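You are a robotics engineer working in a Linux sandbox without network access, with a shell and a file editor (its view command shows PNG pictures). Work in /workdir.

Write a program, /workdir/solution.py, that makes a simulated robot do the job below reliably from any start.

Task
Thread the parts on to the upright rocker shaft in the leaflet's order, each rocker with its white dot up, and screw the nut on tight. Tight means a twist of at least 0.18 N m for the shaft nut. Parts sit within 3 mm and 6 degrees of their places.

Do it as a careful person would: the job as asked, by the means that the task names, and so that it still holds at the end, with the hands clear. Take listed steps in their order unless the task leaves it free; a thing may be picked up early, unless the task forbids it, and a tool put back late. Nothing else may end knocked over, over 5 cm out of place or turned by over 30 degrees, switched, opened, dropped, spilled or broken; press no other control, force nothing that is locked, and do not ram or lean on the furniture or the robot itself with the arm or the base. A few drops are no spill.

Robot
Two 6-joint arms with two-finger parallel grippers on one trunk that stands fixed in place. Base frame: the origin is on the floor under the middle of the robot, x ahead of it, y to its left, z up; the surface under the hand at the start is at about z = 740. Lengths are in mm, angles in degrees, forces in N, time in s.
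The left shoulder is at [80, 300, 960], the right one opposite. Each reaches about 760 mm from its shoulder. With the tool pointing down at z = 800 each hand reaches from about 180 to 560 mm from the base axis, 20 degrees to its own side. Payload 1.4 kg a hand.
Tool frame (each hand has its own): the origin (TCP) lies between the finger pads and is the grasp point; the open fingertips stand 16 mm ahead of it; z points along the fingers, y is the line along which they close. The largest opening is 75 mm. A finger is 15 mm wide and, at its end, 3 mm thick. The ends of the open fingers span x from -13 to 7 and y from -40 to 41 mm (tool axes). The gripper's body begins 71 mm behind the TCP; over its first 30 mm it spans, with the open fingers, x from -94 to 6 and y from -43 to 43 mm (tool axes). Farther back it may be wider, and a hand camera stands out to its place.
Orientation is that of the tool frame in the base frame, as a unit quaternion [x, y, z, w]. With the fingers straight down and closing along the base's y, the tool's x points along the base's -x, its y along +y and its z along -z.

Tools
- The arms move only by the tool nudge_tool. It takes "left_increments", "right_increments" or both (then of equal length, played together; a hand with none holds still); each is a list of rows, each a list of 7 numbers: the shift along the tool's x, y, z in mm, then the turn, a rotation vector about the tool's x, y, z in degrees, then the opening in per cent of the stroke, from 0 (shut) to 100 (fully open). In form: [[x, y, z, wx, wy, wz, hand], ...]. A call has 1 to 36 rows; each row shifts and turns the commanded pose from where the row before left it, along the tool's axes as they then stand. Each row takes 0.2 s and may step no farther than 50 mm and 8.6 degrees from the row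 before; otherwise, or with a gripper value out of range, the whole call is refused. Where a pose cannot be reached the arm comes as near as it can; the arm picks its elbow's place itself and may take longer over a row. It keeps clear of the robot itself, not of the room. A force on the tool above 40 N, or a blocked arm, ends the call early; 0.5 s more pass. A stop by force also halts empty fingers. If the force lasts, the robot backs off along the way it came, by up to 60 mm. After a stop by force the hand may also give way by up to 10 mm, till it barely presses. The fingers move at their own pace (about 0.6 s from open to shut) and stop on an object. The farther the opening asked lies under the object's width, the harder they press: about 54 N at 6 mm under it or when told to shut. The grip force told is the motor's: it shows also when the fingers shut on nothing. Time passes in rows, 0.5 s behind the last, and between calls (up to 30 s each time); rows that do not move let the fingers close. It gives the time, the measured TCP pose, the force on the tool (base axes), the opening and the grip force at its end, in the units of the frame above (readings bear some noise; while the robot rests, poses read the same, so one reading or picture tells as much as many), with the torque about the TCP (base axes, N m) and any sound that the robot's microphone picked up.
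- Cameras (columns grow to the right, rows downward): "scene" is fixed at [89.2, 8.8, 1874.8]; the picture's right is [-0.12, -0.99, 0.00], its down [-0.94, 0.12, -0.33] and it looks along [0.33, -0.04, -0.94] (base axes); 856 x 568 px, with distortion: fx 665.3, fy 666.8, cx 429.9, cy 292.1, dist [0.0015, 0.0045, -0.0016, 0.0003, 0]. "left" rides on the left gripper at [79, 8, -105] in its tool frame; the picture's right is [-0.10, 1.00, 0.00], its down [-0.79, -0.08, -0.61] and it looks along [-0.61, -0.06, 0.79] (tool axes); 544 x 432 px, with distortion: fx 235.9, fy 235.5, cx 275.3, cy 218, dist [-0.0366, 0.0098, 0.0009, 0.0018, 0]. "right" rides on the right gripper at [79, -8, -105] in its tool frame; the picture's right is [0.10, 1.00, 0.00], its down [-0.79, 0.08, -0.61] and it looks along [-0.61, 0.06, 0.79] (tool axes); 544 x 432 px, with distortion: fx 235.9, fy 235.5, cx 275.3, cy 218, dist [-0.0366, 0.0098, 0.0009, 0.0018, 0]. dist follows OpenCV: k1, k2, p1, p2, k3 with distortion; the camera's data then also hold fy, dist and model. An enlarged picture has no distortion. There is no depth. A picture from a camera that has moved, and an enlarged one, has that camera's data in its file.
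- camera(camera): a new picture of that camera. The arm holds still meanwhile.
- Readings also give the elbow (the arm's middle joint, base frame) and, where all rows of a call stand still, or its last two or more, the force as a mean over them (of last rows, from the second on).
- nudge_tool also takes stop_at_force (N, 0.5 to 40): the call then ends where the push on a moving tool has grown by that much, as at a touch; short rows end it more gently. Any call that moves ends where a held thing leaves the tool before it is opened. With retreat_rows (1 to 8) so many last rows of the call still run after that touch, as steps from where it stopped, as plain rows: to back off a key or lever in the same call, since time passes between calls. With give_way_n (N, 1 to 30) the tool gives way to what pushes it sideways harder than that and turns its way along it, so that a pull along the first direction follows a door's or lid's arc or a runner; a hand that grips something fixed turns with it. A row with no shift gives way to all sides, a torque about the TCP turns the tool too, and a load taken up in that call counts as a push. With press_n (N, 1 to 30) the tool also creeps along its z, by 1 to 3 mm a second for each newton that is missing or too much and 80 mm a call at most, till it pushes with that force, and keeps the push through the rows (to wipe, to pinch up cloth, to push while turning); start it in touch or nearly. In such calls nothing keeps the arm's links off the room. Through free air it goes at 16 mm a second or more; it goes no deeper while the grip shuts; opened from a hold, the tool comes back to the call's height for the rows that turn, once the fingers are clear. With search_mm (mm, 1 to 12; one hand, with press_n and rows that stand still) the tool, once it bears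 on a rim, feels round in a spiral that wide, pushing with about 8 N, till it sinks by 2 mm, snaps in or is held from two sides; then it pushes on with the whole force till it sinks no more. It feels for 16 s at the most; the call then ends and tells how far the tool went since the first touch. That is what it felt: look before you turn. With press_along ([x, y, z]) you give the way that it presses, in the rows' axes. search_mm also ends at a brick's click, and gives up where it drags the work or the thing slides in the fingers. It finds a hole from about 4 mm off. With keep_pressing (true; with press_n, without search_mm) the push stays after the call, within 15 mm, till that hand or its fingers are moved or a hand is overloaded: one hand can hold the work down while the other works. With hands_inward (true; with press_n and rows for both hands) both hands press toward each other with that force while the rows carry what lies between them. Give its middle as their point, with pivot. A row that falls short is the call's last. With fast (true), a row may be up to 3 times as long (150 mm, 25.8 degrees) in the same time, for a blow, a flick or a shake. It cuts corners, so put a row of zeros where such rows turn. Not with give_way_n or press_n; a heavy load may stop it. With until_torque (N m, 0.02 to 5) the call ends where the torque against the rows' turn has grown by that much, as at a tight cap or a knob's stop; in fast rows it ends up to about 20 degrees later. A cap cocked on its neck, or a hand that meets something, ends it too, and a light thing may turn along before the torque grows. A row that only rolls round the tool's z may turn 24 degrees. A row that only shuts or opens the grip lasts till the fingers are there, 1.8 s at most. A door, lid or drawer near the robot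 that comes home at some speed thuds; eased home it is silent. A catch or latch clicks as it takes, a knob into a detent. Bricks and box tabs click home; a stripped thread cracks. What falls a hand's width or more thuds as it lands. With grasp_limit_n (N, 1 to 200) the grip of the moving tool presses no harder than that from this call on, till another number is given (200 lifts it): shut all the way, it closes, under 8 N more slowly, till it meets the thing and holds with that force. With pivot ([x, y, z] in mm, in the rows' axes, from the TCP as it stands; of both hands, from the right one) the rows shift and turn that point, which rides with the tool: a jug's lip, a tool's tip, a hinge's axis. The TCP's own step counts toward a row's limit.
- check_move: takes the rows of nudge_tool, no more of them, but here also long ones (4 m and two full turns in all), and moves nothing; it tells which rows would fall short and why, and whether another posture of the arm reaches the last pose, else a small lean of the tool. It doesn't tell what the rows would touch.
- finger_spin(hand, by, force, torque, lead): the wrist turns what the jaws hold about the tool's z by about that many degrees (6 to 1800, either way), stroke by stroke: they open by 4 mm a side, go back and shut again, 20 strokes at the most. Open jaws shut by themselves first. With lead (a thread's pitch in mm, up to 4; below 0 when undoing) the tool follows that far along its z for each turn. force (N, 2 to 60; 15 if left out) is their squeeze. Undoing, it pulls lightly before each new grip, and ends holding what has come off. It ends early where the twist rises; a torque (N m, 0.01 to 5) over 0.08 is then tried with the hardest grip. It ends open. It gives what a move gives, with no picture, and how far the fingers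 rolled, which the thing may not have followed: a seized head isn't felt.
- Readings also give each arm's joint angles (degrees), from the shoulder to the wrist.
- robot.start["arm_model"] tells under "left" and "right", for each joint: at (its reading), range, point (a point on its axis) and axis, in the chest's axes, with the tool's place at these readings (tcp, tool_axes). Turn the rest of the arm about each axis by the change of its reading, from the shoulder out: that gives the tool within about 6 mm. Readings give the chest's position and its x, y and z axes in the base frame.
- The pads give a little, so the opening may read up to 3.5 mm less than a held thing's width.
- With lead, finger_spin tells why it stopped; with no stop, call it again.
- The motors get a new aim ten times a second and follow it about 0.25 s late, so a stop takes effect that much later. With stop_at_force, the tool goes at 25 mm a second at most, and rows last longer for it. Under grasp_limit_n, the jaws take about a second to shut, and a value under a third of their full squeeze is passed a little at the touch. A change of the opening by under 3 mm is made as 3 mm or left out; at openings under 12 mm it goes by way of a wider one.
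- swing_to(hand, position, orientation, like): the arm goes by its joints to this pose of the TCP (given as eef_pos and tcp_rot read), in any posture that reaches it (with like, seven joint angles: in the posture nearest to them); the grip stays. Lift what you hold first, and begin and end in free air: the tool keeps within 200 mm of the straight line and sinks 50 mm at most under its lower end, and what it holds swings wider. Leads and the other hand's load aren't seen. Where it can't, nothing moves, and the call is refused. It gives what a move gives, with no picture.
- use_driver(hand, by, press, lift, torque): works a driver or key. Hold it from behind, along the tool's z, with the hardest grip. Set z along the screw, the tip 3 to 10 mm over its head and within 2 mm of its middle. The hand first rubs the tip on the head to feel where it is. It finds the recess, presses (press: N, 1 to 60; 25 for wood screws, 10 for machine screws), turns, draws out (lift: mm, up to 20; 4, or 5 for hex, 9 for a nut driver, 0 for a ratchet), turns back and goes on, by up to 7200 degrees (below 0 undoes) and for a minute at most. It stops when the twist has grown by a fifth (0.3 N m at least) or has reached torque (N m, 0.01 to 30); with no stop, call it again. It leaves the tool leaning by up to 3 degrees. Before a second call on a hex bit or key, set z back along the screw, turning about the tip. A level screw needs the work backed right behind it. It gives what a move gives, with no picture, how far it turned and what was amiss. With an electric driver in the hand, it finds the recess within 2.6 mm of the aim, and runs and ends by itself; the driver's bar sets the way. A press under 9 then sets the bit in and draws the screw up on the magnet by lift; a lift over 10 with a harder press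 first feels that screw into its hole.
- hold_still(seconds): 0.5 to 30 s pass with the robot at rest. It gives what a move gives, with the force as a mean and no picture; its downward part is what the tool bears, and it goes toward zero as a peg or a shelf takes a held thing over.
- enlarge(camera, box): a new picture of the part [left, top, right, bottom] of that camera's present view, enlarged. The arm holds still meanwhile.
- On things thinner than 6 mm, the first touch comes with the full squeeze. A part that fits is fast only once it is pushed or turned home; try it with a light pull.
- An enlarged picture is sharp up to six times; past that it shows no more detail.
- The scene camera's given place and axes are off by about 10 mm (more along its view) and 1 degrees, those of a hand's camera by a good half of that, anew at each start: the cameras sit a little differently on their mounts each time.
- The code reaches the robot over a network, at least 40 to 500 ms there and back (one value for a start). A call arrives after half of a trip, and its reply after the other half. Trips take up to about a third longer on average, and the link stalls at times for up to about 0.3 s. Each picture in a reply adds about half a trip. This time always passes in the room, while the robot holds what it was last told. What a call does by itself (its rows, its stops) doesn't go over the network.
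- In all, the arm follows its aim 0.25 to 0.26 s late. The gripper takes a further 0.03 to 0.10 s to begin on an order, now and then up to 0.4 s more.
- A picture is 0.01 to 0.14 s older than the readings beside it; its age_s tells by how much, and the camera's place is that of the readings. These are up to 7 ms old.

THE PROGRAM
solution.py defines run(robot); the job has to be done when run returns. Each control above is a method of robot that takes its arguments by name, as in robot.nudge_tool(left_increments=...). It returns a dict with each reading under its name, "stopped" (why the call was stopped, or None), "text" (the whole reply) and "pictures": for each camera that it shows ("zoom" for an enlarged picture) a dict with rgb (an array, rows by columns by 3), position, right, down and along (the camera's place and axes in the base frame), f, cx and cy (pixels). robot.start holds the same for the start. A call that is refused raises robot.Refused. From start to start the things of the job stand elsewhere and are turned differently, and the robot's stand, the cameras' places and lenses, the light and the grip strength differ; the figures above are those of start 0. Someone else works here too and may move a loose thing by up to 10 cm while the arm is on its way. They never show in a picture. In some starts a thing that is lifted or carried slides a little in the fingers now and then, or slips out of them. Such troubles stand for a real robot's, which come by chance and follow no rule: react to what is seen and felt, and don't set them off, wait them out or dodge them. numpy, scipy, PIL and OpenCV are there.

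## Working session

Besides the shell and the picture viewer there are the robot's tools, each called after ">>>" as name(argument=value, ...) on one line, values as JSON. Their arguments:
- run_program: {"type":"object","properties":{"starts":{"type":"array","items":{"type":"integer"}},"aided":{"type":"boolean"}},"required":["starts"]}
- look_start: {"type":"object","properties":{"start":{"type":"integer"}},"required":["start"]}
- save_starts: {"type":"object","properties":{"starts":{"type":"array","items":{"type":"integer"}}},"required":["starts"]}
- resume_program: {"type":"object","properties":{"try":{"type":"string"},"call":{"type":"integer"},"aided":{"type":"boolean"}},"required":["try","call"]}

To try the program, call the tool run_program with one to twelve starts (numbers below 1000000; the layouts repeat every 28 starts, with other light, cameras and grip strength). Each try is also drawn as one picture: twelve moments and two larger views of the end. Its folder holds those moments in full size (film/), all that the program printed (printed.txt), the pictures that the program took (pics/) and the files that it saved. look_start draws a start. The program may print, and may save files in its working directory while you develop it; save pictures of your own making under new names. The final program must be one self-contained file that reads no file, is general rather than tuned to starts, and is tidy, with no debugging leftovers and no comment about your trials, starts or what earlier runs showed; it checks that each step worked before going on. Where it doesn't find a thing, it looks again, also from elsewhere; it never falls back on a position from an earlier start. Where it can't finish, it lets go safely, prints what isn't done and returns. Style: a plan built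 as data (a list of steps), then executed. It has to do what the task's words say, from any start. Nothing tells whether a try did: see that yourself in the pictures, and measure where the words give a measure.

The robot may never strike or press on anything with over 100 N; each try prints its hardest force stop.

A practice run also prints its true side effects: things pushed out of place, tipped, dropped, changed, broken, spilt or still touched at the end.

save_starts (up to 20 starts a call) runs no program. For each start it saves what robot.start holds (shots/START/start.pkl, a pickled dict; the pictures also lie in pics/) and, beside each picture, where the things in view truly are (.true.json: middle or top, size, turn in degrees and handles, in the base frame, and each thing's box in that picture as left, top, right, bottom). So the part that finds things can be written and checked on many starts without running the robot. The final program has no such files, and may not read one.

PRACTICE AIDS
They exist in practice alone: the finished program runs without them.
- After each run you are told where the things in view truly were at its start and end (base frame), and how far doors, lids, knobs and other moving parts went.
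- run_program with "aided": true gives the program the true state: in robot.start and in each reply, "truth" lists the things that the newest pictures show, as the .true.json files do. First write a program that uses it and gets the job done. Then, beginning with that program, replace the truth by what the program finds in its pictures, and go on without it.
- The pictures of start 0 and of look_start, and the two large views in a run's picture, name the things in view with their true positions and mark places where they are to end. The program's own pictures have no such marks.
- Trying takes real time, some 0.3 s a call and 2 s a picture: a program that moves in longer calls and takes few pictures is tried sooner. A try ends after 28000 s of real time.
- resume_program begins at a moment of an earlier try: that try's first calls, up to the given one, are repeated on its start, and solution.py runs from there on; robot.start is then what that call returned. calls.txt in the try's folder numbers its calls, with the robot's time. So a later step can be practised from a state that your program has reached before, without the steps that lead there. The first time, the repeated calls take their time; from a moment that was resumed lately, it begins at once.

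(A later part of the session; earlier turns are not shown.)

```bash
cd /workdir && cat src/d_reach.py src/e_room.py src/f_arm.py
```

```text
# ---------------------------------------------------------------- reach

SIDES = {"left": 1, "right": -1}
UPPER_ARM, FOREARM, WRIST_DROP = 264.0, 252.3, 74.0
WRIST = np.array([-43.9, 0.0, -166.2])
PAD = np.array([1.2, 0.0, 12.0])
JOINT_LOW = np.array([-140, -80, 32, -82, 12, -112])
JOINT_HIGH = np.array([140, 110, 165, 82, 168, 112])


def foot_of(side):
    """Where an arm's first axis meets the height of the shoulders."""
    return np.array([60.0, 300.0 * side, 960.0])


def hand_pose(place, heading, lean):
    """Poses of a hand whose fingers point down and, by the lean, out along the heading."""
    place = np.asarray(place, float)
    heading, lean, _ = np.broadcast_arrays(np.radians(heading), np.radians(lean), place[..., 0])
    ahead = np.stack([np.cos(heading), np.sin(heading), 0 * heading], -1)
    c, s = np.cos(lean)[..., None], np.sin(lean)[..., None]
    result = np.tile(np.eye(4), heading.shape + (1, 1))
    result[..., :3, 0], result[..., :3, 1] = -c * ahead - s * UP, np.cross(UP, ahead)
    result[..., :3, 2], result[..., :3, 3] = s * ahead - c * UP, place
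    return result


def grip_pose(point, heading, lean):
    """Poses of a hand that has a point between the ends of its fingers."""
    poses = hand_pose(point, heading, lean)
    poses[..., :3, 3] -= poses[..., :3, :3] @ PAD
    return poses


def posture(side, poses):
    """For tool poses: the six joint angles, and a point on and the direction of each joint's axis."""
    x, z = poses[..., :3, 0], poses[..., :3, 2]
    foot = foot_of(side) + 0 * z
    wrist = poses[..., :3, 3] + poses[..., :3, :3] @ WRIST
    out = unit((wrist - foot) * [1, 1, 0])
    across = np.cross(UP, out)
    tilt_axis = unit(np.cross(z, across))
    knuckle, shoulder = wrist + WRIST_DROP * np.cross(tilt_axis, across), foot + 20 * out

    def dot(a, b):
        return (a * b).sum(-1)

    def slope(vector):
        return np.arctan2(vector[..., 2], dot(vector, out))

    span = norm(knuckle - shoulder)
    upper, lower = (np.arccos(np.clip((a * a + span ** 2 - b * b) / (2 * a * span), -1, 1))
                    for a, b in ((UPPER_ARM, FOREARM), (FOREARM, UPPER_ARM)))
    rise, fall = slope(knuckle - shoulder) + upper, slope(knuckle - shoulder) - lower
    elbow = shoulder + UPPER_ARM * (np.cos(rise)[..., None] * out + np.sin(rise)[..., None] * UP)
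    angles = np.degrees(np.stack([-side * np.arctan2(out[..., 1], out[..., 0]), -rise, rise - fall,
                                  fall - slope(tilt_axis), side * np.arcsin(dot(z, across)),
                                  side * np.arctan2(dot(x, np.cross(z, tilt_axis)), -dot(x, tilt_axis))], -1))
    return (angles + [0, 90, 13.75, 76.2, 90, 0], np.stack([foot, shoulder, elbow, knuckle, wrist, wrist], -2),
            np.stack([UP + 0 * z, across, across, across, tilt_axis, z], -2))


def freedom(angles):
    """Degrees left to the nearest end of a joint's working range."""
    return np.minimum(angles - JOINT_LOW, JOINT_HIGH - angles).min(-1)


# ---------------------------------------------------------------- keeping clear

TABLE, LINK_RADIUS, WRIST_MOTOR = 740.0, 48.0, 60.0
FINGER_EDGE = np.array([[5.6, 25.7, -56], [5.2, 7.6, -11.7], [5.2, 2.6, 16], [4.5, 0.1, 15.5], [-5.7, 0, 15.6],
                        [-18.6, 0.1, 1.3], [-48.6, 2.1, -32.1]])


def box(low, high):
    return Block(list(itertools.product(*zip(low, high))), drawn=False)


@functools.lru_cache(None)
def fingers(opening):
    tip = [(5.2, 0, 16), (5.2, 2.6, 16), (-5.7, 0, 16), (-5.7, 2.6, 16)]
    waist = [(x, y, -11.7) for x in (5.2, -30.5) for y in (0, 7.6)]
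    root = [(x, y, -58) for x in (5.6, -90) for y in (0, 25.7)]
    return [Block((np.array(corners) + [0, opening / 2, 0]) * [1, sign, 1], drawn=False)
            for sign in (1, -1) for corners in (tip + waist, waist + root)]


PALM = box((-94, -43, -101), (6, 43, -58))
CAMERA, LENS = box((6, -22, -120), (93, 22, -90)), np.array([79.0, 0.0, -105.0])
HAND_BODY = [PALM, CAMERA, box((-78, -34, -200), (-10, 34, -100))]
TRUNK = box((-300, -460, 0), (172, 460, 885))


def gap_to(block, points):
    return (points @ block.planes[:, :3].T + block.planes[:, 3]).max(-1)


def body_gap(side, poses):
    """For each pose of a hand its gap to the trunk, and that of its camera to its own shoulder and upper arm."""
    corners = np.vstack([hull.corners for hull in (CAMERA, PALM, *fingers(48))])
    corners = np.einsum("nij,mj->nmi", poses[:, :3, :3], corners) + poses[:, None, :3, 3]
    shoulder, elbow = np.split(posture(side, poses)[1][:, 1:3], 2, 1)
    upper_arm = shoulder + np.linspace(0, 1, 9)[:, None] * (elbow - shoulder)
    lens = poses[:, :3, 3] + poses[:, :3, :3] @ LENS
    return np.minimum(gap_to(TRUNK, corners).min(1), norm(upper_arm - lens[:, None]).min(1) - 95)


class Room:
    """What the hands keep clear of: the bench top, balls (x, y, z, radius) and blocks."""

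    def __init__(self, balls, blocks, top):
        self.balls, self.blocks, self.top = np.vstack(balls), blocks, top
        self.tree = cKDTree(self.balls[:, :3])

    def inland(self, poses):
        """How far from the edge of the bench these poses are."""
        return self.top[cell_of(poses[..., :3, 3])]

    def gap(self, balls):
        return (norm(balls[:, None, :3] - self.balls[:, :3]) - balls[:, 3:] - self.balls[:, 3]).min()

    def clearance(self, side, poses, opening, load=()):
        """For each pose of the hand the least gap between the arm, with its load, and the room."""
        _, joints, axes = posture(side, poses)
        elbow, knuckle, wrist = np.split(joints[:, 2:5], 3, 1)
        motor = wrist + WRIST_MOTOR * axes[:, 4:5]
        forearm = elbow + np.linspace(0, 1, 7)[:, None] * (knuckle - elbow)
        links = np.concatenate([forearm, wrist, motor, (knuckle + motor) / 2], 1)
        distance, nearest = self.tree.query(links)
        gaps = [(distance - self.balls[nearest, 3]).min(1) - LINK_RADIUS]
        gaps += [gap_to(block, links).min(1) - LINK_RADIUS for block in self.blocks]
        middles = poses[:, :3, 3] - 75 * poses[:, :3, 2]
        pairs = cKDTree(middles).sparse_distance_matrix(self.tree, 165, output_type="ndarray")
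        which, balls = pairs["i"], self.balls[pairs["j"]]
        local = np.einsum("ni,nij->nj", balls[:, :3] - poses[which, :3, 3], poses[which, :3, :3])
        for hulls, allowance in ((fingers(round(opening)), 14), (HAND_BODY + list(load), 0)):
            for hull in hulls:
                corners = np.einsum("nij,mj->nmi", poses[:, :3, :3], hull.corners) + poses[:, None, :3, 3]
                gaps += [gap_to(block, corners).min(1) for block in self.blocks]
                gaps.append(corners[..., 2].min(1) - TABLE + allowance)
                np.minimum.at(gaps[0], which, gap_to(hull, local) - balls[:, 3])
        return np.min(gaps, 0)


def to_polar(side, frame):
    """A pose as distance, bearing and height from the arm's foot, and heading, lean and roll from that bearing."""
    x, y, z = frame[:3, 3] - foot_of(side)
    bearing = np.degrees(np.arctan2(y, x))
    heading, pitch, roll = Rotation.from_matrix(frame[:3, :3] * [-1, 1, -1]).as_euler("ZYX", degrees=True)
    return np.array([np.hypot(x, y), bearing, z, wrap(heading - bearing), -pitch, roll])


def from_polar(side, values):
    distance, bearing, z, heading, lean, roll = np.atleast_2d(values).T
    result = np.tile(np.eye(4), (len(z), 1, 1))
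    result[:, :3, 3] = foot_of(side) + np.c_[distance * np.cos(np.radians(bearing)),
                                             distance * np.sin(np.radians(bearing)), z]
    axes = Rotation.from_euler("ZYX", np.c_[heading + bearing, -lean, roll], degrees=True).as_matrix()
    result[:, :3, :3] = axes * [-1, 1, -1]
    return result


def sweep(stops, pitch):
    """Polar stops along a way through these, so close that no part of the hand goes much over pitch mm."""
    values = [np.array(stops[:1])]
    for a, b in zip(stops, stops[1:]):
        length = norm((b - a) * [1, np.radians(max(a[0], b[0])), 1, 3.5, 3.5, 3.5])
        values.append(np.linspace(a, b, int(length / pitch) + 2)[1:])
    return np.vstack(values)


def find_way(ends, free, rng):
    """Polar stops from one end to the other along which all is free, or None. Ways grow from both until they meet."""

    def extend(ways, aim):
        way = ways[norm(([way[-1] for way in ways] - aim) * [1, 7, 1, 2, 2, 2]).argmin()]
        stops = sweep([way[-1], aim], 10.0)
        clear = np.r_[free(stops), False].argmin()
        if clear > 3 or clear == len(stops):
            ways.append(way + [aim if clear == len(stops) else stops[clear * 2 // 3]])
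        return clear == len(stops)

    outward, homeward = [[ends[0]]], [[ends[1]]]
    for ours, theirs in [(outward, homeward), (homeward, outward)] * 100:
        if extend(theirs, ours[-1][-1]):
            return outward[-1] + homeward[-1][-2::-1]
        scatter = rng.normal([-0.4, 0, 0.8, 0, 0, 0], 1, (30, 6)) * [90, 14, 80, 25, 12, 0]
        aims = theirs[rng.integers(len(theirs))][-1] + scatter * rng.uniform(0.3, 1.2)
        extend(theirs, aims[free(aims).argmax()])
    return None


def shortened(way, free, rng):
    for _ in range(30 if len(way) > 2 else 0):
        first, last = np.sort(rng.choice(len(way) - 1, 2, replace=False))
        link = [way[leg] + share * (way[leg + 1] - way[leg]) for leg, share in zip((first, last), rng.random(2))]
        if last - first > 1 and free(sweep([way[first], way[last]], 10.0)).all():
            way = way[:first + 1] + way[last:]
        elif free(sweep(link, 10.0)).all():
            way = way[:first + 1] + link + way[last + 1:]
    return way


# ---------------------------------------------------------------- arms

class Trouble(Exception):
    """A step did not go as it should."""


class Wire:
    """An open line of edges."""

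    frame = np.eye(4)

    def __init__(self, corners):
        self.corners = corners

    def edges(self, eye, pitch):
        return [line_points(a, b, pitch) for a, b in zip(self.corners, self.corners[1:])]

    def holds(self, points):
        return np.zeros(points.shape[:-1], bool)


def error_rates(side, poses):
    """How the hand's true pose depends on errors of the joints, the arm's stand and the tool, and on sag."""
    _, points, axes = posture(side, poses)
    tcp, tool = poses[..., None, :3, 3], np.swapaxes(poses[..., :3, :3], -1, -2)
    stand = np.eye(3) + 0 * tool

    def turns(about, through):
        return np.concatenate([np.radians(np.cross(about, tcp - through)), about], -1)

    def shifts(along):
        return np.concatenate([along, 0 * along], -1)

    levers = ((points[..., 4:5, :] - points[..., 1:4, :]) * np.cross(axes[..., 1:4, :], UP)).sum(-1) / 300
    sag = turns(axes, points)[..., 1:4, :] * (levers - [0.9, 0.6, 0.1])[..., None]
    return np.swapaxes(np.concatenate([turns(axes, points), sag, shifts(tool), turns(tool, tcp), shifts(stand),
                                       turns(stand[..., :2, :], points[..., :1, :])], -2), -1, -2)


ERROR_DOUBT = spread(1.5, 1.5, 1.5, 2.5, 2, 2, 0.6, 0.6, 1.5, 3, 2, 3, 0.6, 0.6, 0.6, 16, 14, 5, 0.8, 0.8)
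LOCAL_DOUBT = spread(1.0, 1.0, 0.8, 0.2, 0.2, 0.2)


def friction(side, reading):
    """Degrees by which each joint trails its aim; at the shoulder that grows with the reach."""
    reach = norm((carry(reading, WRIST) - foot_of(side))[:2])
    return np.array([0.22, 0.0018 * reach, 0.38, 0.33, 0.35, 0.25])


class Arm:
    """One arm with its camera. It learns from its pictures how far its readings are off, and moves in true poses."""

    def __init__(self, robot, name):
        self.robot, self.name, self.side = robot, name, SIDES[name]
        self.error, self.doubt = np.zeros(len(ERROR_DOUBT)), ERROR_DOUBT.copy()
        self.rng = np.random.default_rng(0)
        self.adrift = True        # the robot's own aim is not known exactly
        self.ways = np.zeros(6)   # the way each joint went last
        self.take(robot.start)
        self.aim, self.grip = self.reading.copy(), 100.0
        self.load = None          # the part in the hand, with its pose in the tool's frame
        self.lens = robot.start["pictures"][name]
        self.told_mount = inverse(self.reading) @ camera_pose(self.lens)
        self.mount, self.mount_quality = self.told_mount, 0.2

    def take(self, reply):
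        self.reading = pose(reply[self.name + "_eef_pos"],
                            Rotation.from_quat(reply[self.name + "_tcp_rot"]).as_matrix())
        self.opening, self.torque = reply[self.name + "_opening"], reply[self.name + "_torque"]
        self.hitch = reply["stopped"] or next((why for key, why in reply.items() if "out of reach" in key), None)
        self.adrift |= bool(self.hitch)

    def offset(self, poses, readings, sign):
        twist = sign * error_rates(self.side, readings) @ self.error
        result = poses.copy()
        result[..., :3, 3] += twist[..., :3]
        result[..., :3, :3] = Rotation.from_rotvec(twist[..., 3:], degrees=True).as_matrix() @ poses[..., :3, :3]
        return result

    @property
    def pose(self):
        return self.offset(self.reading, self.reading, 1)

    @property
    def load_pose(self):
        return self.pose @ self.load.frame

    def readings_for(self, poses):
        return self.offset(poses, self.offset(poses, poses, -1), -1)

    def freedom(self, poses):
        """For each pose the degrees left to the end of a joint, or the millimetres left to the robot's own body."""
        readings = self.readings_for(poses)
        spare = body_gap(self.side, readings)
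        readings[:, 2, 3] += 5
        return np.minimum(freedom(posture(self.side, readings)[0]), spare)

    # -- moving

    def send(self, rows, **options):
        for first in range(0, len(rows), 36):
            self.take(self.robot.nudge_tool(**{self.name + "_increments": rows[first:first + 36]}, **options))
            if self.hitch:
                break
        if self.adrift:
            self.aim = self.reading.copy()
        return not self.hitch

    def rows_to(self, aim, step):
        change = difference(aim, self.aim)
        count = int(max(norm(change[:3]) / step, norm(change[3:]) / min(step / 2, 8.5))) + 1
        rows = []
        for _ in range(count):
            back = self.aim[:3, :3].T
            rows.append([*(back @ change[:3] / count).tolist(), *(back @ change[3:] / count).tolist(), self.grip])
            self.aim = moved(self.aim, change[:3] / count, change[3:] / count)
        return rows

    def rest(self, count=1):
        return [[0.0] * 6 + [self.grip]] * count

    def leading(self, reading):
        """The aim that brings the hand to a reading against the friction of the joints."""
        signs = np.array([-self.side, 1, 1, 1, self.side, -self.side])
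        lead = error_rates(self.side, reading)[:, :6] @ (signs * self.ways * friction(self.side, reading))
        return moved(reading, lead[:3], lead[3:])

    def follow(self, poses, step=40.0, free=True, **options):
        """Goes through true poses; False after a stop. A free move also shows where the robot's own aim lies."""
        readings = self.readings_for(np.array(poses))
        rows = []
        for reading, way in zip(readings, np.diff(posture(self.side, np.array([self.reading, *readings]))[0], axis=0)):
            self.ways = np.clip(self.ways + way / 0.12, -1, 1)
            rows += self.rows_to(self.leading(reading), step)
        if not self.send(rows + self.rest(), **options):
            return False
        if free:
            lag = difference(self.leading(self.reading), self.aim) * (1.0 if self.adrift else 0.3)
            self.aim, self.adrift = moved(self.aim, lag[:3], lag[3:]), False
        return True

    def move(self, poses, step=40.0, free=True):
        if not self.follow(poses, step, free):
            raise Trouble(f"the {self.name} hand was stopped: {self.hitch}")
        if free and norm(self.miss(poses[-1])[:3]) > 25:
            raise Trouble(f"the {self.name} hand is off its way")

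    def glide(self, stops):
        """Goes through polar stops that are known to be in free air."""
        self.move(from_polar(self.side, sweep(np.array([to_polar(self.side, self.pose), *stops]), 28.0))[1:])

    def wring(self, poses, limit):
        """Turns the load clockwise through these poses, or up to a twist; gives the twist at the end."""
        if self.follow(poses, 17.0, free=False, until_torque=limit):
            return self.torque[2]
        if "torque" not in self.hitch:
            raise Trouble(f"the {self.name} hand was stopped: {self.hitch}")
        return limit

    def miss(self, target):
        return difference(target, self.pose)

    def settle(self, target, within=(1.5, 1.5, 1.5)):
        """Tries until the hand is about so near the target along x, y and z."""
        for _ in range(5):
            if norm(self.miss(target)[:3] / within) < 1:
                return
            self.move([target], 10.0)
        if norm(self.miss(target)[:3] / within) > 4:
            raise Trouble(f"the {self.name} hand does not get to its place")

    def open_to(self, width, **options):
        self.grip = float(np.clip(width / 0.75, 0, 100))
        self.send(self.rest(), **options)

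    def route(self, target, room, gap):
        """Poses along a way to the target that leaves about this gap, or None. A load stays over the bench."""
        load = [Block(self.load.corners, drawn=False)] if self.load else []
        ends = np.array([to_polar(self.side, self.pose), to_polar(self.side, target)])
        opening = max(self.opening, 0.75 * self.grip)
        end_poses = from_polar(self.side, ends)
        end_gaps, end_freedom = room.clearance(self.side, end_poses, opening, load), self.freedom(end_poses)
        least_inland = min(room.inland(end_poses).min() - 15, 60) if load else 0

        def free(stops):
            poses = from_polar(self.side, stops)
            growth = 0.008 * gap * norm(poses[:, None, :3, 3] - end_poses[:, :3, 3])
            able = self.freedom(poses) >= np.minimum((end_freedom - 3 + growth / 3).min(1), gap / 3)
            able &= room.inland(poses) >= least_inland
            if able.any():
                needed = np.minimum((end_gaps - 2 + growth[able]).min(1), gap)
                able[able] = room.clearance(self.side, poses[able], opening, load) >= needed
            return able

        way = find_way(ends, free, self.rng)
        return None if way is None else from_polar(self.side, sweep(shortened(way, free, self.rng), 6.0 + gap))

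    def travel(self, target, room):
        for gap in (22, 14, 8, 4):
            way = self.route(target, room, gap)
            if way is not None:
                return self.move(way[1:])
        raise Trouble(f"there is no free way for the {self.name} hand")

    # -- looking

    def picture(self, points, margin=12.0):
        """An enlarged picture of the surroundings of some points."""
        whole = Picture(dict(self.lens, dist=None), self.pose @ self.mount)
        shot = zoom(self.robot, self.name, whole, points, margin, 4.0)
        self.reading = camera_pose(shot) @ inverse(self.told_mount)
        return Picture(shot, self.pose @ self.mount)

    def hand_solids(self):
        return placed(fingers(round(self.opening)) + [PALM], self.pose)

    def without_hand(self, picture):
        for hull, frame in self.hand_solids():
            picture.hide(carry(frame, hull.corners))
        return picture

    def overview(self):
        shot = self.robot.camera(camera=self.name)["pictures"][self.name]
        return self.without_hand(Picture(shot, self.pose @ self.mount))

    def view(self, corners, doubt):
        """A picture, with the hand left out, of where a thing with these corners may be."""
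        doubt = doubt + self.doubt_at(np.mean(corners, 0))
        return self.without_hand(self.picture(corners, 8 + 2 * np.sqrt(np.trace(doubt[:3, :3]))))

    def find(self, picture, solids, expected, doubt, least, screens=(), tries=24):
        """Fits a thing near where it is expected, and learns from that; gives its pose, or None."""
        doubt = doubt + self.doubt_at(expected[:3, 3])
        fit = locate(picture, solids, expected, doubt, screens, tries)
        if fit.quality < least:
            return None
        if surprise(fit.frame, expected, doubt) > 40:
            return fit.frame
        seen = self.learn(fit, expected, doubt)
        picture.frame = self.pose @ self.mount
        return seen

    def calibrate_camera(self):
        """Finds from the outline of the open fingers where the camera sits on the hand."""
        shot = self.robot.enlarge(camera=self.name, box=[160, 150, 390, 330])["pictures"]["zoom"]
        picture = Picture(shot, self.told_mount)
        edges = placed([Wire((FINGER_EDGE + [0, self.opening / 2, 0]) * [1, sign, 1]) for sign in (1, -1)], np.eye(4))
        (_, start), = search(picture, edges, [pose(self.told_mount[:3, 2] * d) for d in range(-30, 31, 2)], 20)
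        fit = refine([picture], edges, start, spread(9, 6, 9, 0.4, 0.4, 0.4), prior=np.eye(4))
        if fit.quality > self.mount_quality:
            self.mount, self.mount_quality = inverse(fit.frame) @ self.told_mount, fit.quality

    def rates_at(self, place):
        """How a thing at this place seems to move as the errors change."""
        rates = -error_rates(self.side, self.reading)
        rates[:3] += np.radians(np.cross(rates[3:].T, place - self.pose[:3, 3])).T
        return rates

    def doubt_at(self, place):
        rates = self.rates_at(place)
        return rates @ self.doubt @ rates.T + LOCAL_DOUBT

    def learn(self, fit, expected, doubt):
        """Corrects the errors from where a thing was seen; gives its pose as it seems after that."""
        in_hand = inverse(self.pose) @ fit.frame
        gain = self.doubt @ self.rates_at(expected[:3, 3]).T @ np.linalg.inv(doubt)
        self.error = self.error + gain @ difference(fit.frame, expected)
        self.doubt = self.doubt - gain @ (doubt - fit.doubt) @ gain.T
        return self.pose @ in_hand


def zoom(robot, camera, whole, points, margin, most):
    pixels = whole.project(points)
    half = (np.ptp(pixels, axis=0) / 2 + margin * whole.scale(np.mean(points, 0))) / whole.size
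    half = np.clip(half.max(), 0.5 / most, 0.5) * whole.size
    middle = np.clip((pixels.min(0) + pixels.max(0)) / 2, half, whole.size - half)
    corners = np.r_[middle - half, middle + half].round().astype(int).tolist()
    return robot.enlarge(camera=camera, box=corners)["pictures"]["zoom"]
```

```bash
cd /workdir && cat src/g_chart.py src/h_kinds.py src/i_bench.py
```

```text
# ---------------------------------------------------------------- the bench from above

CELL = 2.0
CELLS = np.stack(np.broadcast_arrays(*np.mgrid[60:960:CELL, -900:560:CELL], TABLE + 8), -1)


def cell_of(points):
    cells = np.round((np.asarray(points)[..., :2] - CELLS[0, 0, :2]) / CELL).astype(int)
    return tuple(np.moveaxis(np.clip(cells, 0, np.array(CELLS.shape[:2]) - 1), -1, 0))


def tones(rgb):
    """Redness, yellowness and brightness, on scales where wood varies by less than one."""
    red, green, blue = np.moveaxis(np.log(rgb.astype(np.float32) + 10), -1, 0)
    return np.stack([(red - green) / 0.095, (green - blue) / 0.13, (red + green + blue) / 1.5], -1)


def largest(mask):
    labels, _ = ndimage.label(mask)
    return labels == np.bincount(labels[mask], minlength=2).argmax()


def depth(mask):
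    return ndimage.distance_transform_edt(mask) * CELL


def filled(cells):
    """A mask of the convex hull of some cells."""
    hull = cv2.convexHull(np.stack(cells[::-1], -1).astype(np.int32))
    return cv2.fillConvexPoly(np.zeros(CELLS.shape[:2], np.uint8), hull, 1) > 0


def thinned(points, gap):
    kept = []
    while len(points):
        kept.append(points[0])
        points = points[norm(points - points[0]) > gap]
    return np.array(kept).reshape(-1, 3)


class Chart:
    """Where a picture shows bare wood, and where something lies on it."""

    def __init__(self, picture):
        pixels = picture.project(CELLS)
        self.seen = picture.shows(pixels)
        colour = tones(sample(cv2.GaussianBlur(picture.rgb, (0, 0), 0.5), pixels))
        middle = self.seen & (norm((CELLS[..., :2] - [450, -150]) / [200, 350]) < 1)
        warm = colour[middle & (colour[..., 1] > np.percentile(colour[middle][:, 1], 50))]
        wood = largest(self.seen & (norm((colour - np.median(warm, 0)) * [1, 1, 0.7]) < 1.3))
        for _ in range(3):
            weight = cv2.GaussianBlur(wood.astype(np.float32), (0, 0), 10)
            usual = cv2.GaussianBlur(colour * wood[..., None], (0, 0), 10) / (weight[..., None] + 1e-6)
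            wood = self.seen & (weight > 0.02) & (norm(colour - usual) < 1)
            wood &= largest(ndimage.binary_dilation(wood, iterations=5))
        labels, _ = ndimage.label(ndimage.binary_opening(wood, iterations=2))
        self.wood = (labels > 0) & (np.bincount(labels.ravel())[labels] * CELL ** 2 > 450)
        self.top = depth(filled(np.nonzero(self.wood)))     # how far each cell is from the edge
        self.known = np.zeros_like(self.wood)
        self.eye = picture.frame[:3, 3]

    def under(self, points):
        """The cells that these points hide."""
        sight = points - self.eye
        return cell_of(self.eye + sight * (CELLS[0, 0, 2] - self.eye[2]) / np.minimum(sight[..., 2:], -1))

    def account_for(self, corners):
        """Leaves what lies behind the convex hull of these corners out of the lumps and walls."""
        self.known |= filled(self.under(corners))

    def lumps(self, least, most):
        """(place, half width) of the things on the wood whose half width lies in this range; lines don't count."""
        girths = cv2.GaussianBlur(depth(~(self.wood | self.known)), (0, 0), 1)
        peaks = (girths == ndimage.maximum_filter(girths, 11)) & self.seen & (girths >= least) & (girths <= most)
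        found = []
        for place, girth in sorted(zip(CELLS[peaks] - 8 * UP, girths[peaks]), key=lambda lump: -lump[1]):
            ring = girths[cell_of(place + ring_points(16 + girth, 0, (16 + girth) * np.pi / 18.1)[0])]
            if np.minimum(ring[:18], ring[18:]).max() < girth - 1.8 and all(norm(place - p) > 15 for p, _ in found):
                found.append((place, girth))
        return found

    def walls(self):
        """Places along the borders of the large things that stand on the bench."""
        inward = depth(depth(~(self.wood | self.known)) < 24)
        return thinned(CELLS[(self.top > 25) & (inward > 13) & (inward < 16)], 20) - 8 * UP

    def clearings(self):
        """Places with bare wood all round, the widest first."""
        width = depth(self.wood)
        wide = width > 46
        return thinned(CELLS[wide][np.argsort(-width[wide])], 55) - 8 * UP


# ---------------------------------------------------------------- the parts

# How a part may come to lie when it falls: the pose of its shape, the slants and the lean from which a hand takes it,
# and the way (ahead, up, lean) along which that hand rolls it over.
Tumble = namedtuple("Tumble", "frame slants lean way")
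FACE_DOWN = Tumble(pose(14 * UP, turn([180, 0, 0])), [0], -24,
                   [(48, 38, 57), (36, 30, 57), (16, 23, 54), (0, 17, 49), (-10, 14, 45)])
ON_FOOT = Tumble(pose((-9, 0, 32), np.roll(np.eye(3), 1, 0)), [0, 180], 50, [(18, 31, 15), (28, 23, 15), (36, 12, 15)])
ON_SIDE = Tumble(pose((-10, 0, 10.65), turn([0, 90, 0])), [0, 180], -18, [(0, 17, 48), (0, 13, 45)])


class Kind:
    """A kind of part, the right way up or after a tumble.

    height and width are its hub's, and the fingers take it at grip_height. They come from one of its sides (headings
    from its own x; none for a round part). balls cover what juts out. Its paint, at the points named, differs from
    wood in redness and yellowness by amounts within tint. A fit counts from the quality least.
    """

    def __init__(self, name, shape, height, width, grip_height, least, paint, tint, sides=(), balls=(), dot=None,
                 tumble=None):
        self.name, self.height, self.width, self.grip_height = name, height, width, grip_height
        self.solids = placed(shape, tumble.frame if tumble else np.eye(4))
        self.least, self.sides, self.dot, self.tumble = least, sides, dot, tumble
        self.paint, self.tint = np.array(paint, float), np.array(tint, float)
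        self.balls = np.array([(0, 0, height / 2, width / 2 + 1), *balls], float)
        lows, highs = self.balls[:, :2] - self.balls[:, 3:], self.balls[:, :2] + self.balls[:, 3:]
        self.corners = box((*lows.min(0), 0), (*highs.max(0), height)).corners

    def balls_at(self, frame):
        return np.c_[carry(frame, self.balls[:, :3]), self.balls[:, 3]]

    def looks_right(self, picture, fit):
        """Whether the paint and the dot agree with a fit. Where glare hides a metal's tint, a closer fit has to do."""
        wood = tone_at(picture, fit.frame[:3, 3] * [1, 1, 0] + TABLE * UP + ring_points(48, 0, 5)[0])
        paint = tone_at(picture, carry(fit.frame, self.paint))
        tint = (paint - wood)[:2]
        tinted = ((tint > self.tint[:, 0]) & (tint < self.tint[:, 1])).all()
        if self.dot:
            contrast = tone_at(picture, carry(fit.frame, self.dot + ring_points(1.5, 0, 1)[0])) - paint
            return tinted and (self.tumble is None) == (contrast[2] > 0.2 and norm(contrast) > 1.4)
        return tinted or (paint[2] - wood[2] > 0.35 and fit.quality > self.least + 0.2)


def tone_at(picture, points):
    return np.median(tones(sample(picture.rgb, picture.project(points))), 0)


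def rocker_kinds(name, nose, tint):
    paint = [(-14, 3, 12), (-14, -3, 12), (-18, 0, 12), (-17, 3, 12), (-17, -3, 12)]
    balls = [(18, 0, 7, 9), (nose, 0, 7, 8), (-26, 6, 7, 8), (-26, -6, 7, 8)]
    return [Kind(name, rocker(nose), 14, 25, 9.5, 0.45, paint, tint, (0, 180), balls, (12 + nose * 0.22, 0.4, 12), lie)
            for lie in (None, FACE_DOWN)]


GREY = [(-3.4, 0.2), (-3.2, -0.7)]
INLET, FALLEN_INLET = rocker_kinds("blue inlet rocker", 32, [(-20, -1.4), (-20, -1.8)])
EXHAUST, FALLEN_EXHAUST = rocker_kinds("red exhaust rocker", 36, [(0.2, 20), (-4, 0.5)])
PEDESTAL = Kind("pedestal", pedestal(), 18, 27.2, 13.5, 0.32, [(x, y, 18) for x in (-5, 0, 5) for y in (-17, -22)],
                GREY, (90, -90), [(x, -26, 9, 10) for x in (-17, 0, 17)])
FALLEN_PEDESTAL = Kind("pedestal", pedestal(), 45.6, 27.2, 30, 0.55, [(x, y, 44) for x in (-5, 0, 5) for y in (-7, 7)],
                       GREY, (0, 180), [(0, 0, 33, 14), (0, -15, 5, 11), (0, 15, 5, 11)], tumble=ON_FOOT)
SPRING = Kind("spring", spring(), 20, 21.3, 13.5, 0.40, ring_points(9, 19.5, 4)[0], [(-30, -1.8), (-1.4, 9)])
FALLEN_SPRING = Kind("spring", spring(), 21.3, 21.3, 10, 0.5, [(x, y, 21) for x in range(-8, 9, 2) for y in (-3, 3)],
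                     SPRING.tint, (0, 180), tumble=ON_SIDE)
COLLAR = Kind("collar", collar(), 8, 25.8, 7.3, 0.68, ring_points(10.2, 8, 4)[0], GREY)
NUT = Kind("nut", nut(), 14, 28.6, 10.3, 0.42, ring_points(10, 14, 4)[0], [(-3, 3), (1.0, 20)])
KINDS = [INLET, EXHAUST, PEDESTAL, SPRING, COLLAR, NUT, FALLEN_INLET, FALLEN_EXHAUST, FALLEN_PEDESTAL, FALLEN_SPRING]
ORDER = [INLET, PEDESTAL, EXHAUST, SPRING] * 2 + [INLET, PEDESTAL, EXHAUST, COLLAR]     # as the leaflet has it


class Part:
    def __init__(self, kind, frame):
        self.kind, self.frame = kind, frame

    @property
    def balls(self):
        return self.kind.balls_at(self.frame)

    @property
    def corners(self):
        return carry(self.frame, self.kind.corners)

    @property
    def solids(self):
        return [(solid, self.frame @ frame) for solid, frame in self.kind.solids]


def best_fit(picture, solids, guesses, reach, doubt, screens=(), pitch=1.2):
    """Tries all the guesses roughly, and the likeliest ones closely."""
    fits = []
    for _, rough in search(picture, solids, guesses, reach, screens, 1.0, 2 * pitch, keep=4):
        turned = [moved(rough, spin=UP * angle) for angle in (-4, -2, 0, 2, 4)]
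        (_, start), = search(picture, solids, turned, 2.5, screens, 4.0, 1.3 * pitch)
        fits.append(refine([picture], solids, start, doubt, screens, pitch=pitch))
    return max(fits, key=lambda fit: fit.quality)


def identify(picture, place, screens=()):
    """The part that lies near a place on the bench, or None."""
    found = [(0.0, None)]
    for kind in KINDS:
        guesses = [level(place, yaw) for yaw in (range(0, 360, 10) if kind.sides else [0])]
        fit = best_fit(picture, kind.solids, guesses, 25, spread(20, 20, 0, 0, 0, 20), screens)
        if kind.looks_right(picture, fit):
            merit = (fit.quality - kind.least) * (3 if len(kind.balls) > 1 else 1)     # a ring fits any hub
            found.append((merit, Part(kind, on_table(fit.frame, picture)) if fit.quality > 0.39 else None))
    return max(found, key=lambda pair: pair[0])[1]


def on_table(frame, picture):
    """The frame moved along the line of sight to the height of the bench, and made level."""
    sight = frame[:3, 3] - picture.frame[:3, 3]
    return level(frame[:3, 3] + sight * (TABLE - frame[2, 3]) / sight[2], yaw_of(frame))


# ---------------------------------------------------------------- the bench

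FIXTURE = placed(plate() + shaft(), np.eye(4))
BASE, END = placed(plate(), np.eye(4)), placed(shaft(SHOULDER - 2), pose(-TIP * UP))
SLAB = box((-50, -40, 0), (50, 40, 19)).corners
ROD = box((-12, -12, 0), (12, 12, TIP)).corners
CUPBOARD = box((-1200, 40, -TABLE), (-390, 900, 1200)).corners     # in the plate's frame
LEAD = 0.36     # degrees: a good half of what the nut, as it gets tight, drags each part round on the one below


def columns(places, radius, height):
    """Balls that fill upright columns on these places."""
    return np.array([[x, y, TABLE + z, radius] for x, y, _ in places
                     for z in np.arange(radius, height, 1.5 * radius)]).reshape(-1, 4)


def straightened(picture, frame):
    """A pose of the fixture, set right by where its plate and the end of its shaft show, each by itself."""
    for _ in range(3):
        base = refine([picture], BASE, frame, spread(2, 2, 0, 0, 0, 1), placed(shaft(), frame)).frame
        end = locate(picture, END, base @ pose(TIP * UP), spread(2, 2, 0, 0, 0, 0), tries=1, pitch=0.5).frame
        frame = moved(base, spin=np.degrees(np.cross(base[:3, 2], unit(end[:3, 3] - base[:3, 3]))))
    return frame


class Bench:
    """What is known of the plate with its stack, of the loose parts, and of what else is in the way."""

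    def __init__(self, robot):
        self.robot, self.correction = robot, np.eye(4)
        self.plate = self.whole = self.top = None
        self.newest = None     # a part that is on the shaft but not yet known to sit in its place
        self.stack, self.parts, self.strangers, self.walls, self.clearings = [], [], [], [], []

    @property
    def seat(self):
        """How high over the bench the next part comes to sit."""
        return SEAT + sum(part.kind.height for part in self.stack)

    @property
    def lead(self):
        """How far the next part is set out of line with the plate, against the drag of the nut."""
        return LEAD * (len(self.stack) + 1)

    @property
    def seat_yaw(self):
        return yaw_of(self.plate) + self.lead

    @property
    def threaded(self):
        return self.stack + [self.newest] * (self.newest is not None)

    @property
    def finished(self):
        """The parts as they will sit on the shaft."""
        seats = np.cumsum([SEAT] + [kind.height for kind in ORDER])
        return [Part(kind, self.on_shaft(seat)) for kind, seat in zip(ORDER, seats)]

    def loose(self, kind):
        """The loose parts of this kind that lie the right way up, or else those that don't."""
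        parts = [part for part in self.parts if part.kind.name == kind.name]
        return [part for part in parts if part.kind is kind] or parts

    def on_shaft(self, height):
        return moved(self.plate, height * UP)

    def away(self, frame):
        """How far a thing is from the shaft."""
        return norm(frame[:2, 3] - self.plate[:2, 3])

    def overview(self):
        shot = self.robot.camera(camera="scene")["pictures"]["scene"]
        self.whole = Picture(shot, self.correction @ camera_pose(shot))
        return self.whole

    def picture(self, points, margin):
        shot = zoom(self.robot, "scene", self.whole, points, margin, 6.0)
        return Picture(shot, self.correction @ camera_pose(shot))

    def find_plate(self, charts):
        """Finds the plate among the lumps on some charts, and from its upright shaft how the scene camera is tilted."""
        for sizes, chart in itertools.product(((24, 55), (7, 24)), charts):
            for place, _ in sorted(chart.lumps(*sizes), key=lambda lump: norm(lump[0][:2])):
                picture = self.picture([place, place + TIP * UP], 70)
                guesses = [level(place, yaw) for yaw in range(0, 180, 10)]
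                rough = best_fit(picture, FIXTURE, guesses, 45, spread(25, 25, 12, 1, 1, 20), pitch=2.0).frame
                fit = locate(picture, FIXTURE, level(rough[:3, 3], yaw_of(rough)), spread(3, 3, 12, 1, 1, 2), (), 40)
                if fit.quality > 0.56:
                    seen = straightened(picture, fit.frame)
                    upright = turn_vector(level(UP, yaw_of(seen)) @ inverse(seen))
                    found = on_table(swung(seen, picture.frame[:3, 3], upright), picture)
                    self.correction = found @ inverse(seen) @ self.correction
                    self.plate = moved(found, spin=UP * 180 * (found[:2, 1] @ found[:2, 3] < 0))
                    return True
        return False

    def chart(self, picture):
        chart = Chart(picture)
        for corners in [carry(self.plate, SLAB), carry(self.plate, ROD)] + [part.corners for part in self.threaded]:
            chart.account_for(corners)
        return chart

    def survey(self, afresh=False):
        """Brings the list of loose things up to date from the scene camera, or makes it anew."""
        chart = self.chart(self.overview())
        if afresh:
            self.parts, self.strangers = [], []
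        self.parts = [part for part in self.parts if chart.wood[chart.under(part.balls[:, :3])].mean() < 0.3]
        self.strangers = [place for place in self.strangers if not chart.wood[cell_of(place)]]
        self.note_lumps(chart, self.picture)
        self.walls, self.top = chart.walls(), chart.top
        self.clearings = [place for place in chart.clearings() if 120 < norm(place - self.plate[:3, 3]) < 290]

    def note_lumps(self, chart, closer):
        """Looks closely at each lump that is new, and then at what is left over, since parts may touch."""
        for part in self.parts:
            chart.account_for(part.corners)
        picture, count = None, len(self.parts)
        for place, _ in chart.lumps(7, 24):
            known = [*self.strangers, *(ball[:3] for part in self.parts for ball in part.balls)]
            if norm(place - self.plate[:3, 3]) > 520 or any(norm(place[:2] - other[:2]) < 14 for other in known):
                continue
            if picture is None or not picture.shows(picture.project(place + ring_points(50, 0, 30)[0])).all():
                picture = closer([place], 55)
            part = identify(picture, place, placed(shaft(), self.plate))
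            if part is None:
                self.strangers.append(place)
            elif all(norm(part.frame[:3, 3] - other.frame[:3, 3]) > 15 for other in self.parts):
                self.parts.append(part)
        if len(self.parts) > count:
            self.note_lumps(chart, closer)

    def find_on_shaft(self, kind):
        """The part of this kind that the scene camera shows on the shaft over the stack, or None."""
        self.overview()
        picture = self.picture([self.on_shaft(height)[:3, 3] for height in (self.seat, TIP)], 42)
        yaws = range(0, 360, 10) if kind.sides else [0]
        for heights in ([self.seat], np.arange(self.seat + 8, TIP, 10)):
            guesses = [moved(self.on_shaft(height), spin=yaw * UP) for height in heights for yaw in yaws]
            fit = best_fit(picture, kind.solids, guesses, 3, spread(1, 1, 3, 1, 1, 20), placed(shaft(), self.plate))
            sight, aside = fit.frame[:3, 3] - picture.frame[:3, 3], (self.plate - fit.frame)[:2, 3]
            frame = moved(fit.frame, sight * (aside @ sight[:2]) / (sight[:2] @ sight[:2]))
            height = frame[2, 3] - TABLE
            if fit.quality > (0.47 if kind.sides else 0.57) and self.away(frame) < 2 and height > self.seat - 5:
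                return Part(kind, level(self.on_shaft(height)[:3, 3], yaw_of(frame)))
        return None

    def room(self, things=None, with_shaft=True):
        """What is in the way: the fixed things and these parts, or all the parts as they are."""
        slab = carry(self.plate, list(itertools.product(range(-40, 41, 16), range(-30, 31, 15), [7])))
        balls = [np.c_[slab, np.full(len(slab), 11)], columns(self.strangers, 16, 60), columns(self.walls, 10, 140)]
        balls += [part.balls for part in (self.parts + self.threaded if things is None else things)]
        balls += [columns([self.plate[:3, 3]], 8, TIP)] * with_shaft
        return Room(balls, [Block(carry(self.plate, CUPBOARD), drawn=False)], self.top)

    def room_without(self, part):
        return self.room([other for other in self.parts if other is not part] + self.threaded)

    def room_off_shaft(self):
        return self.room(self.parts, with_shaft=False)
```

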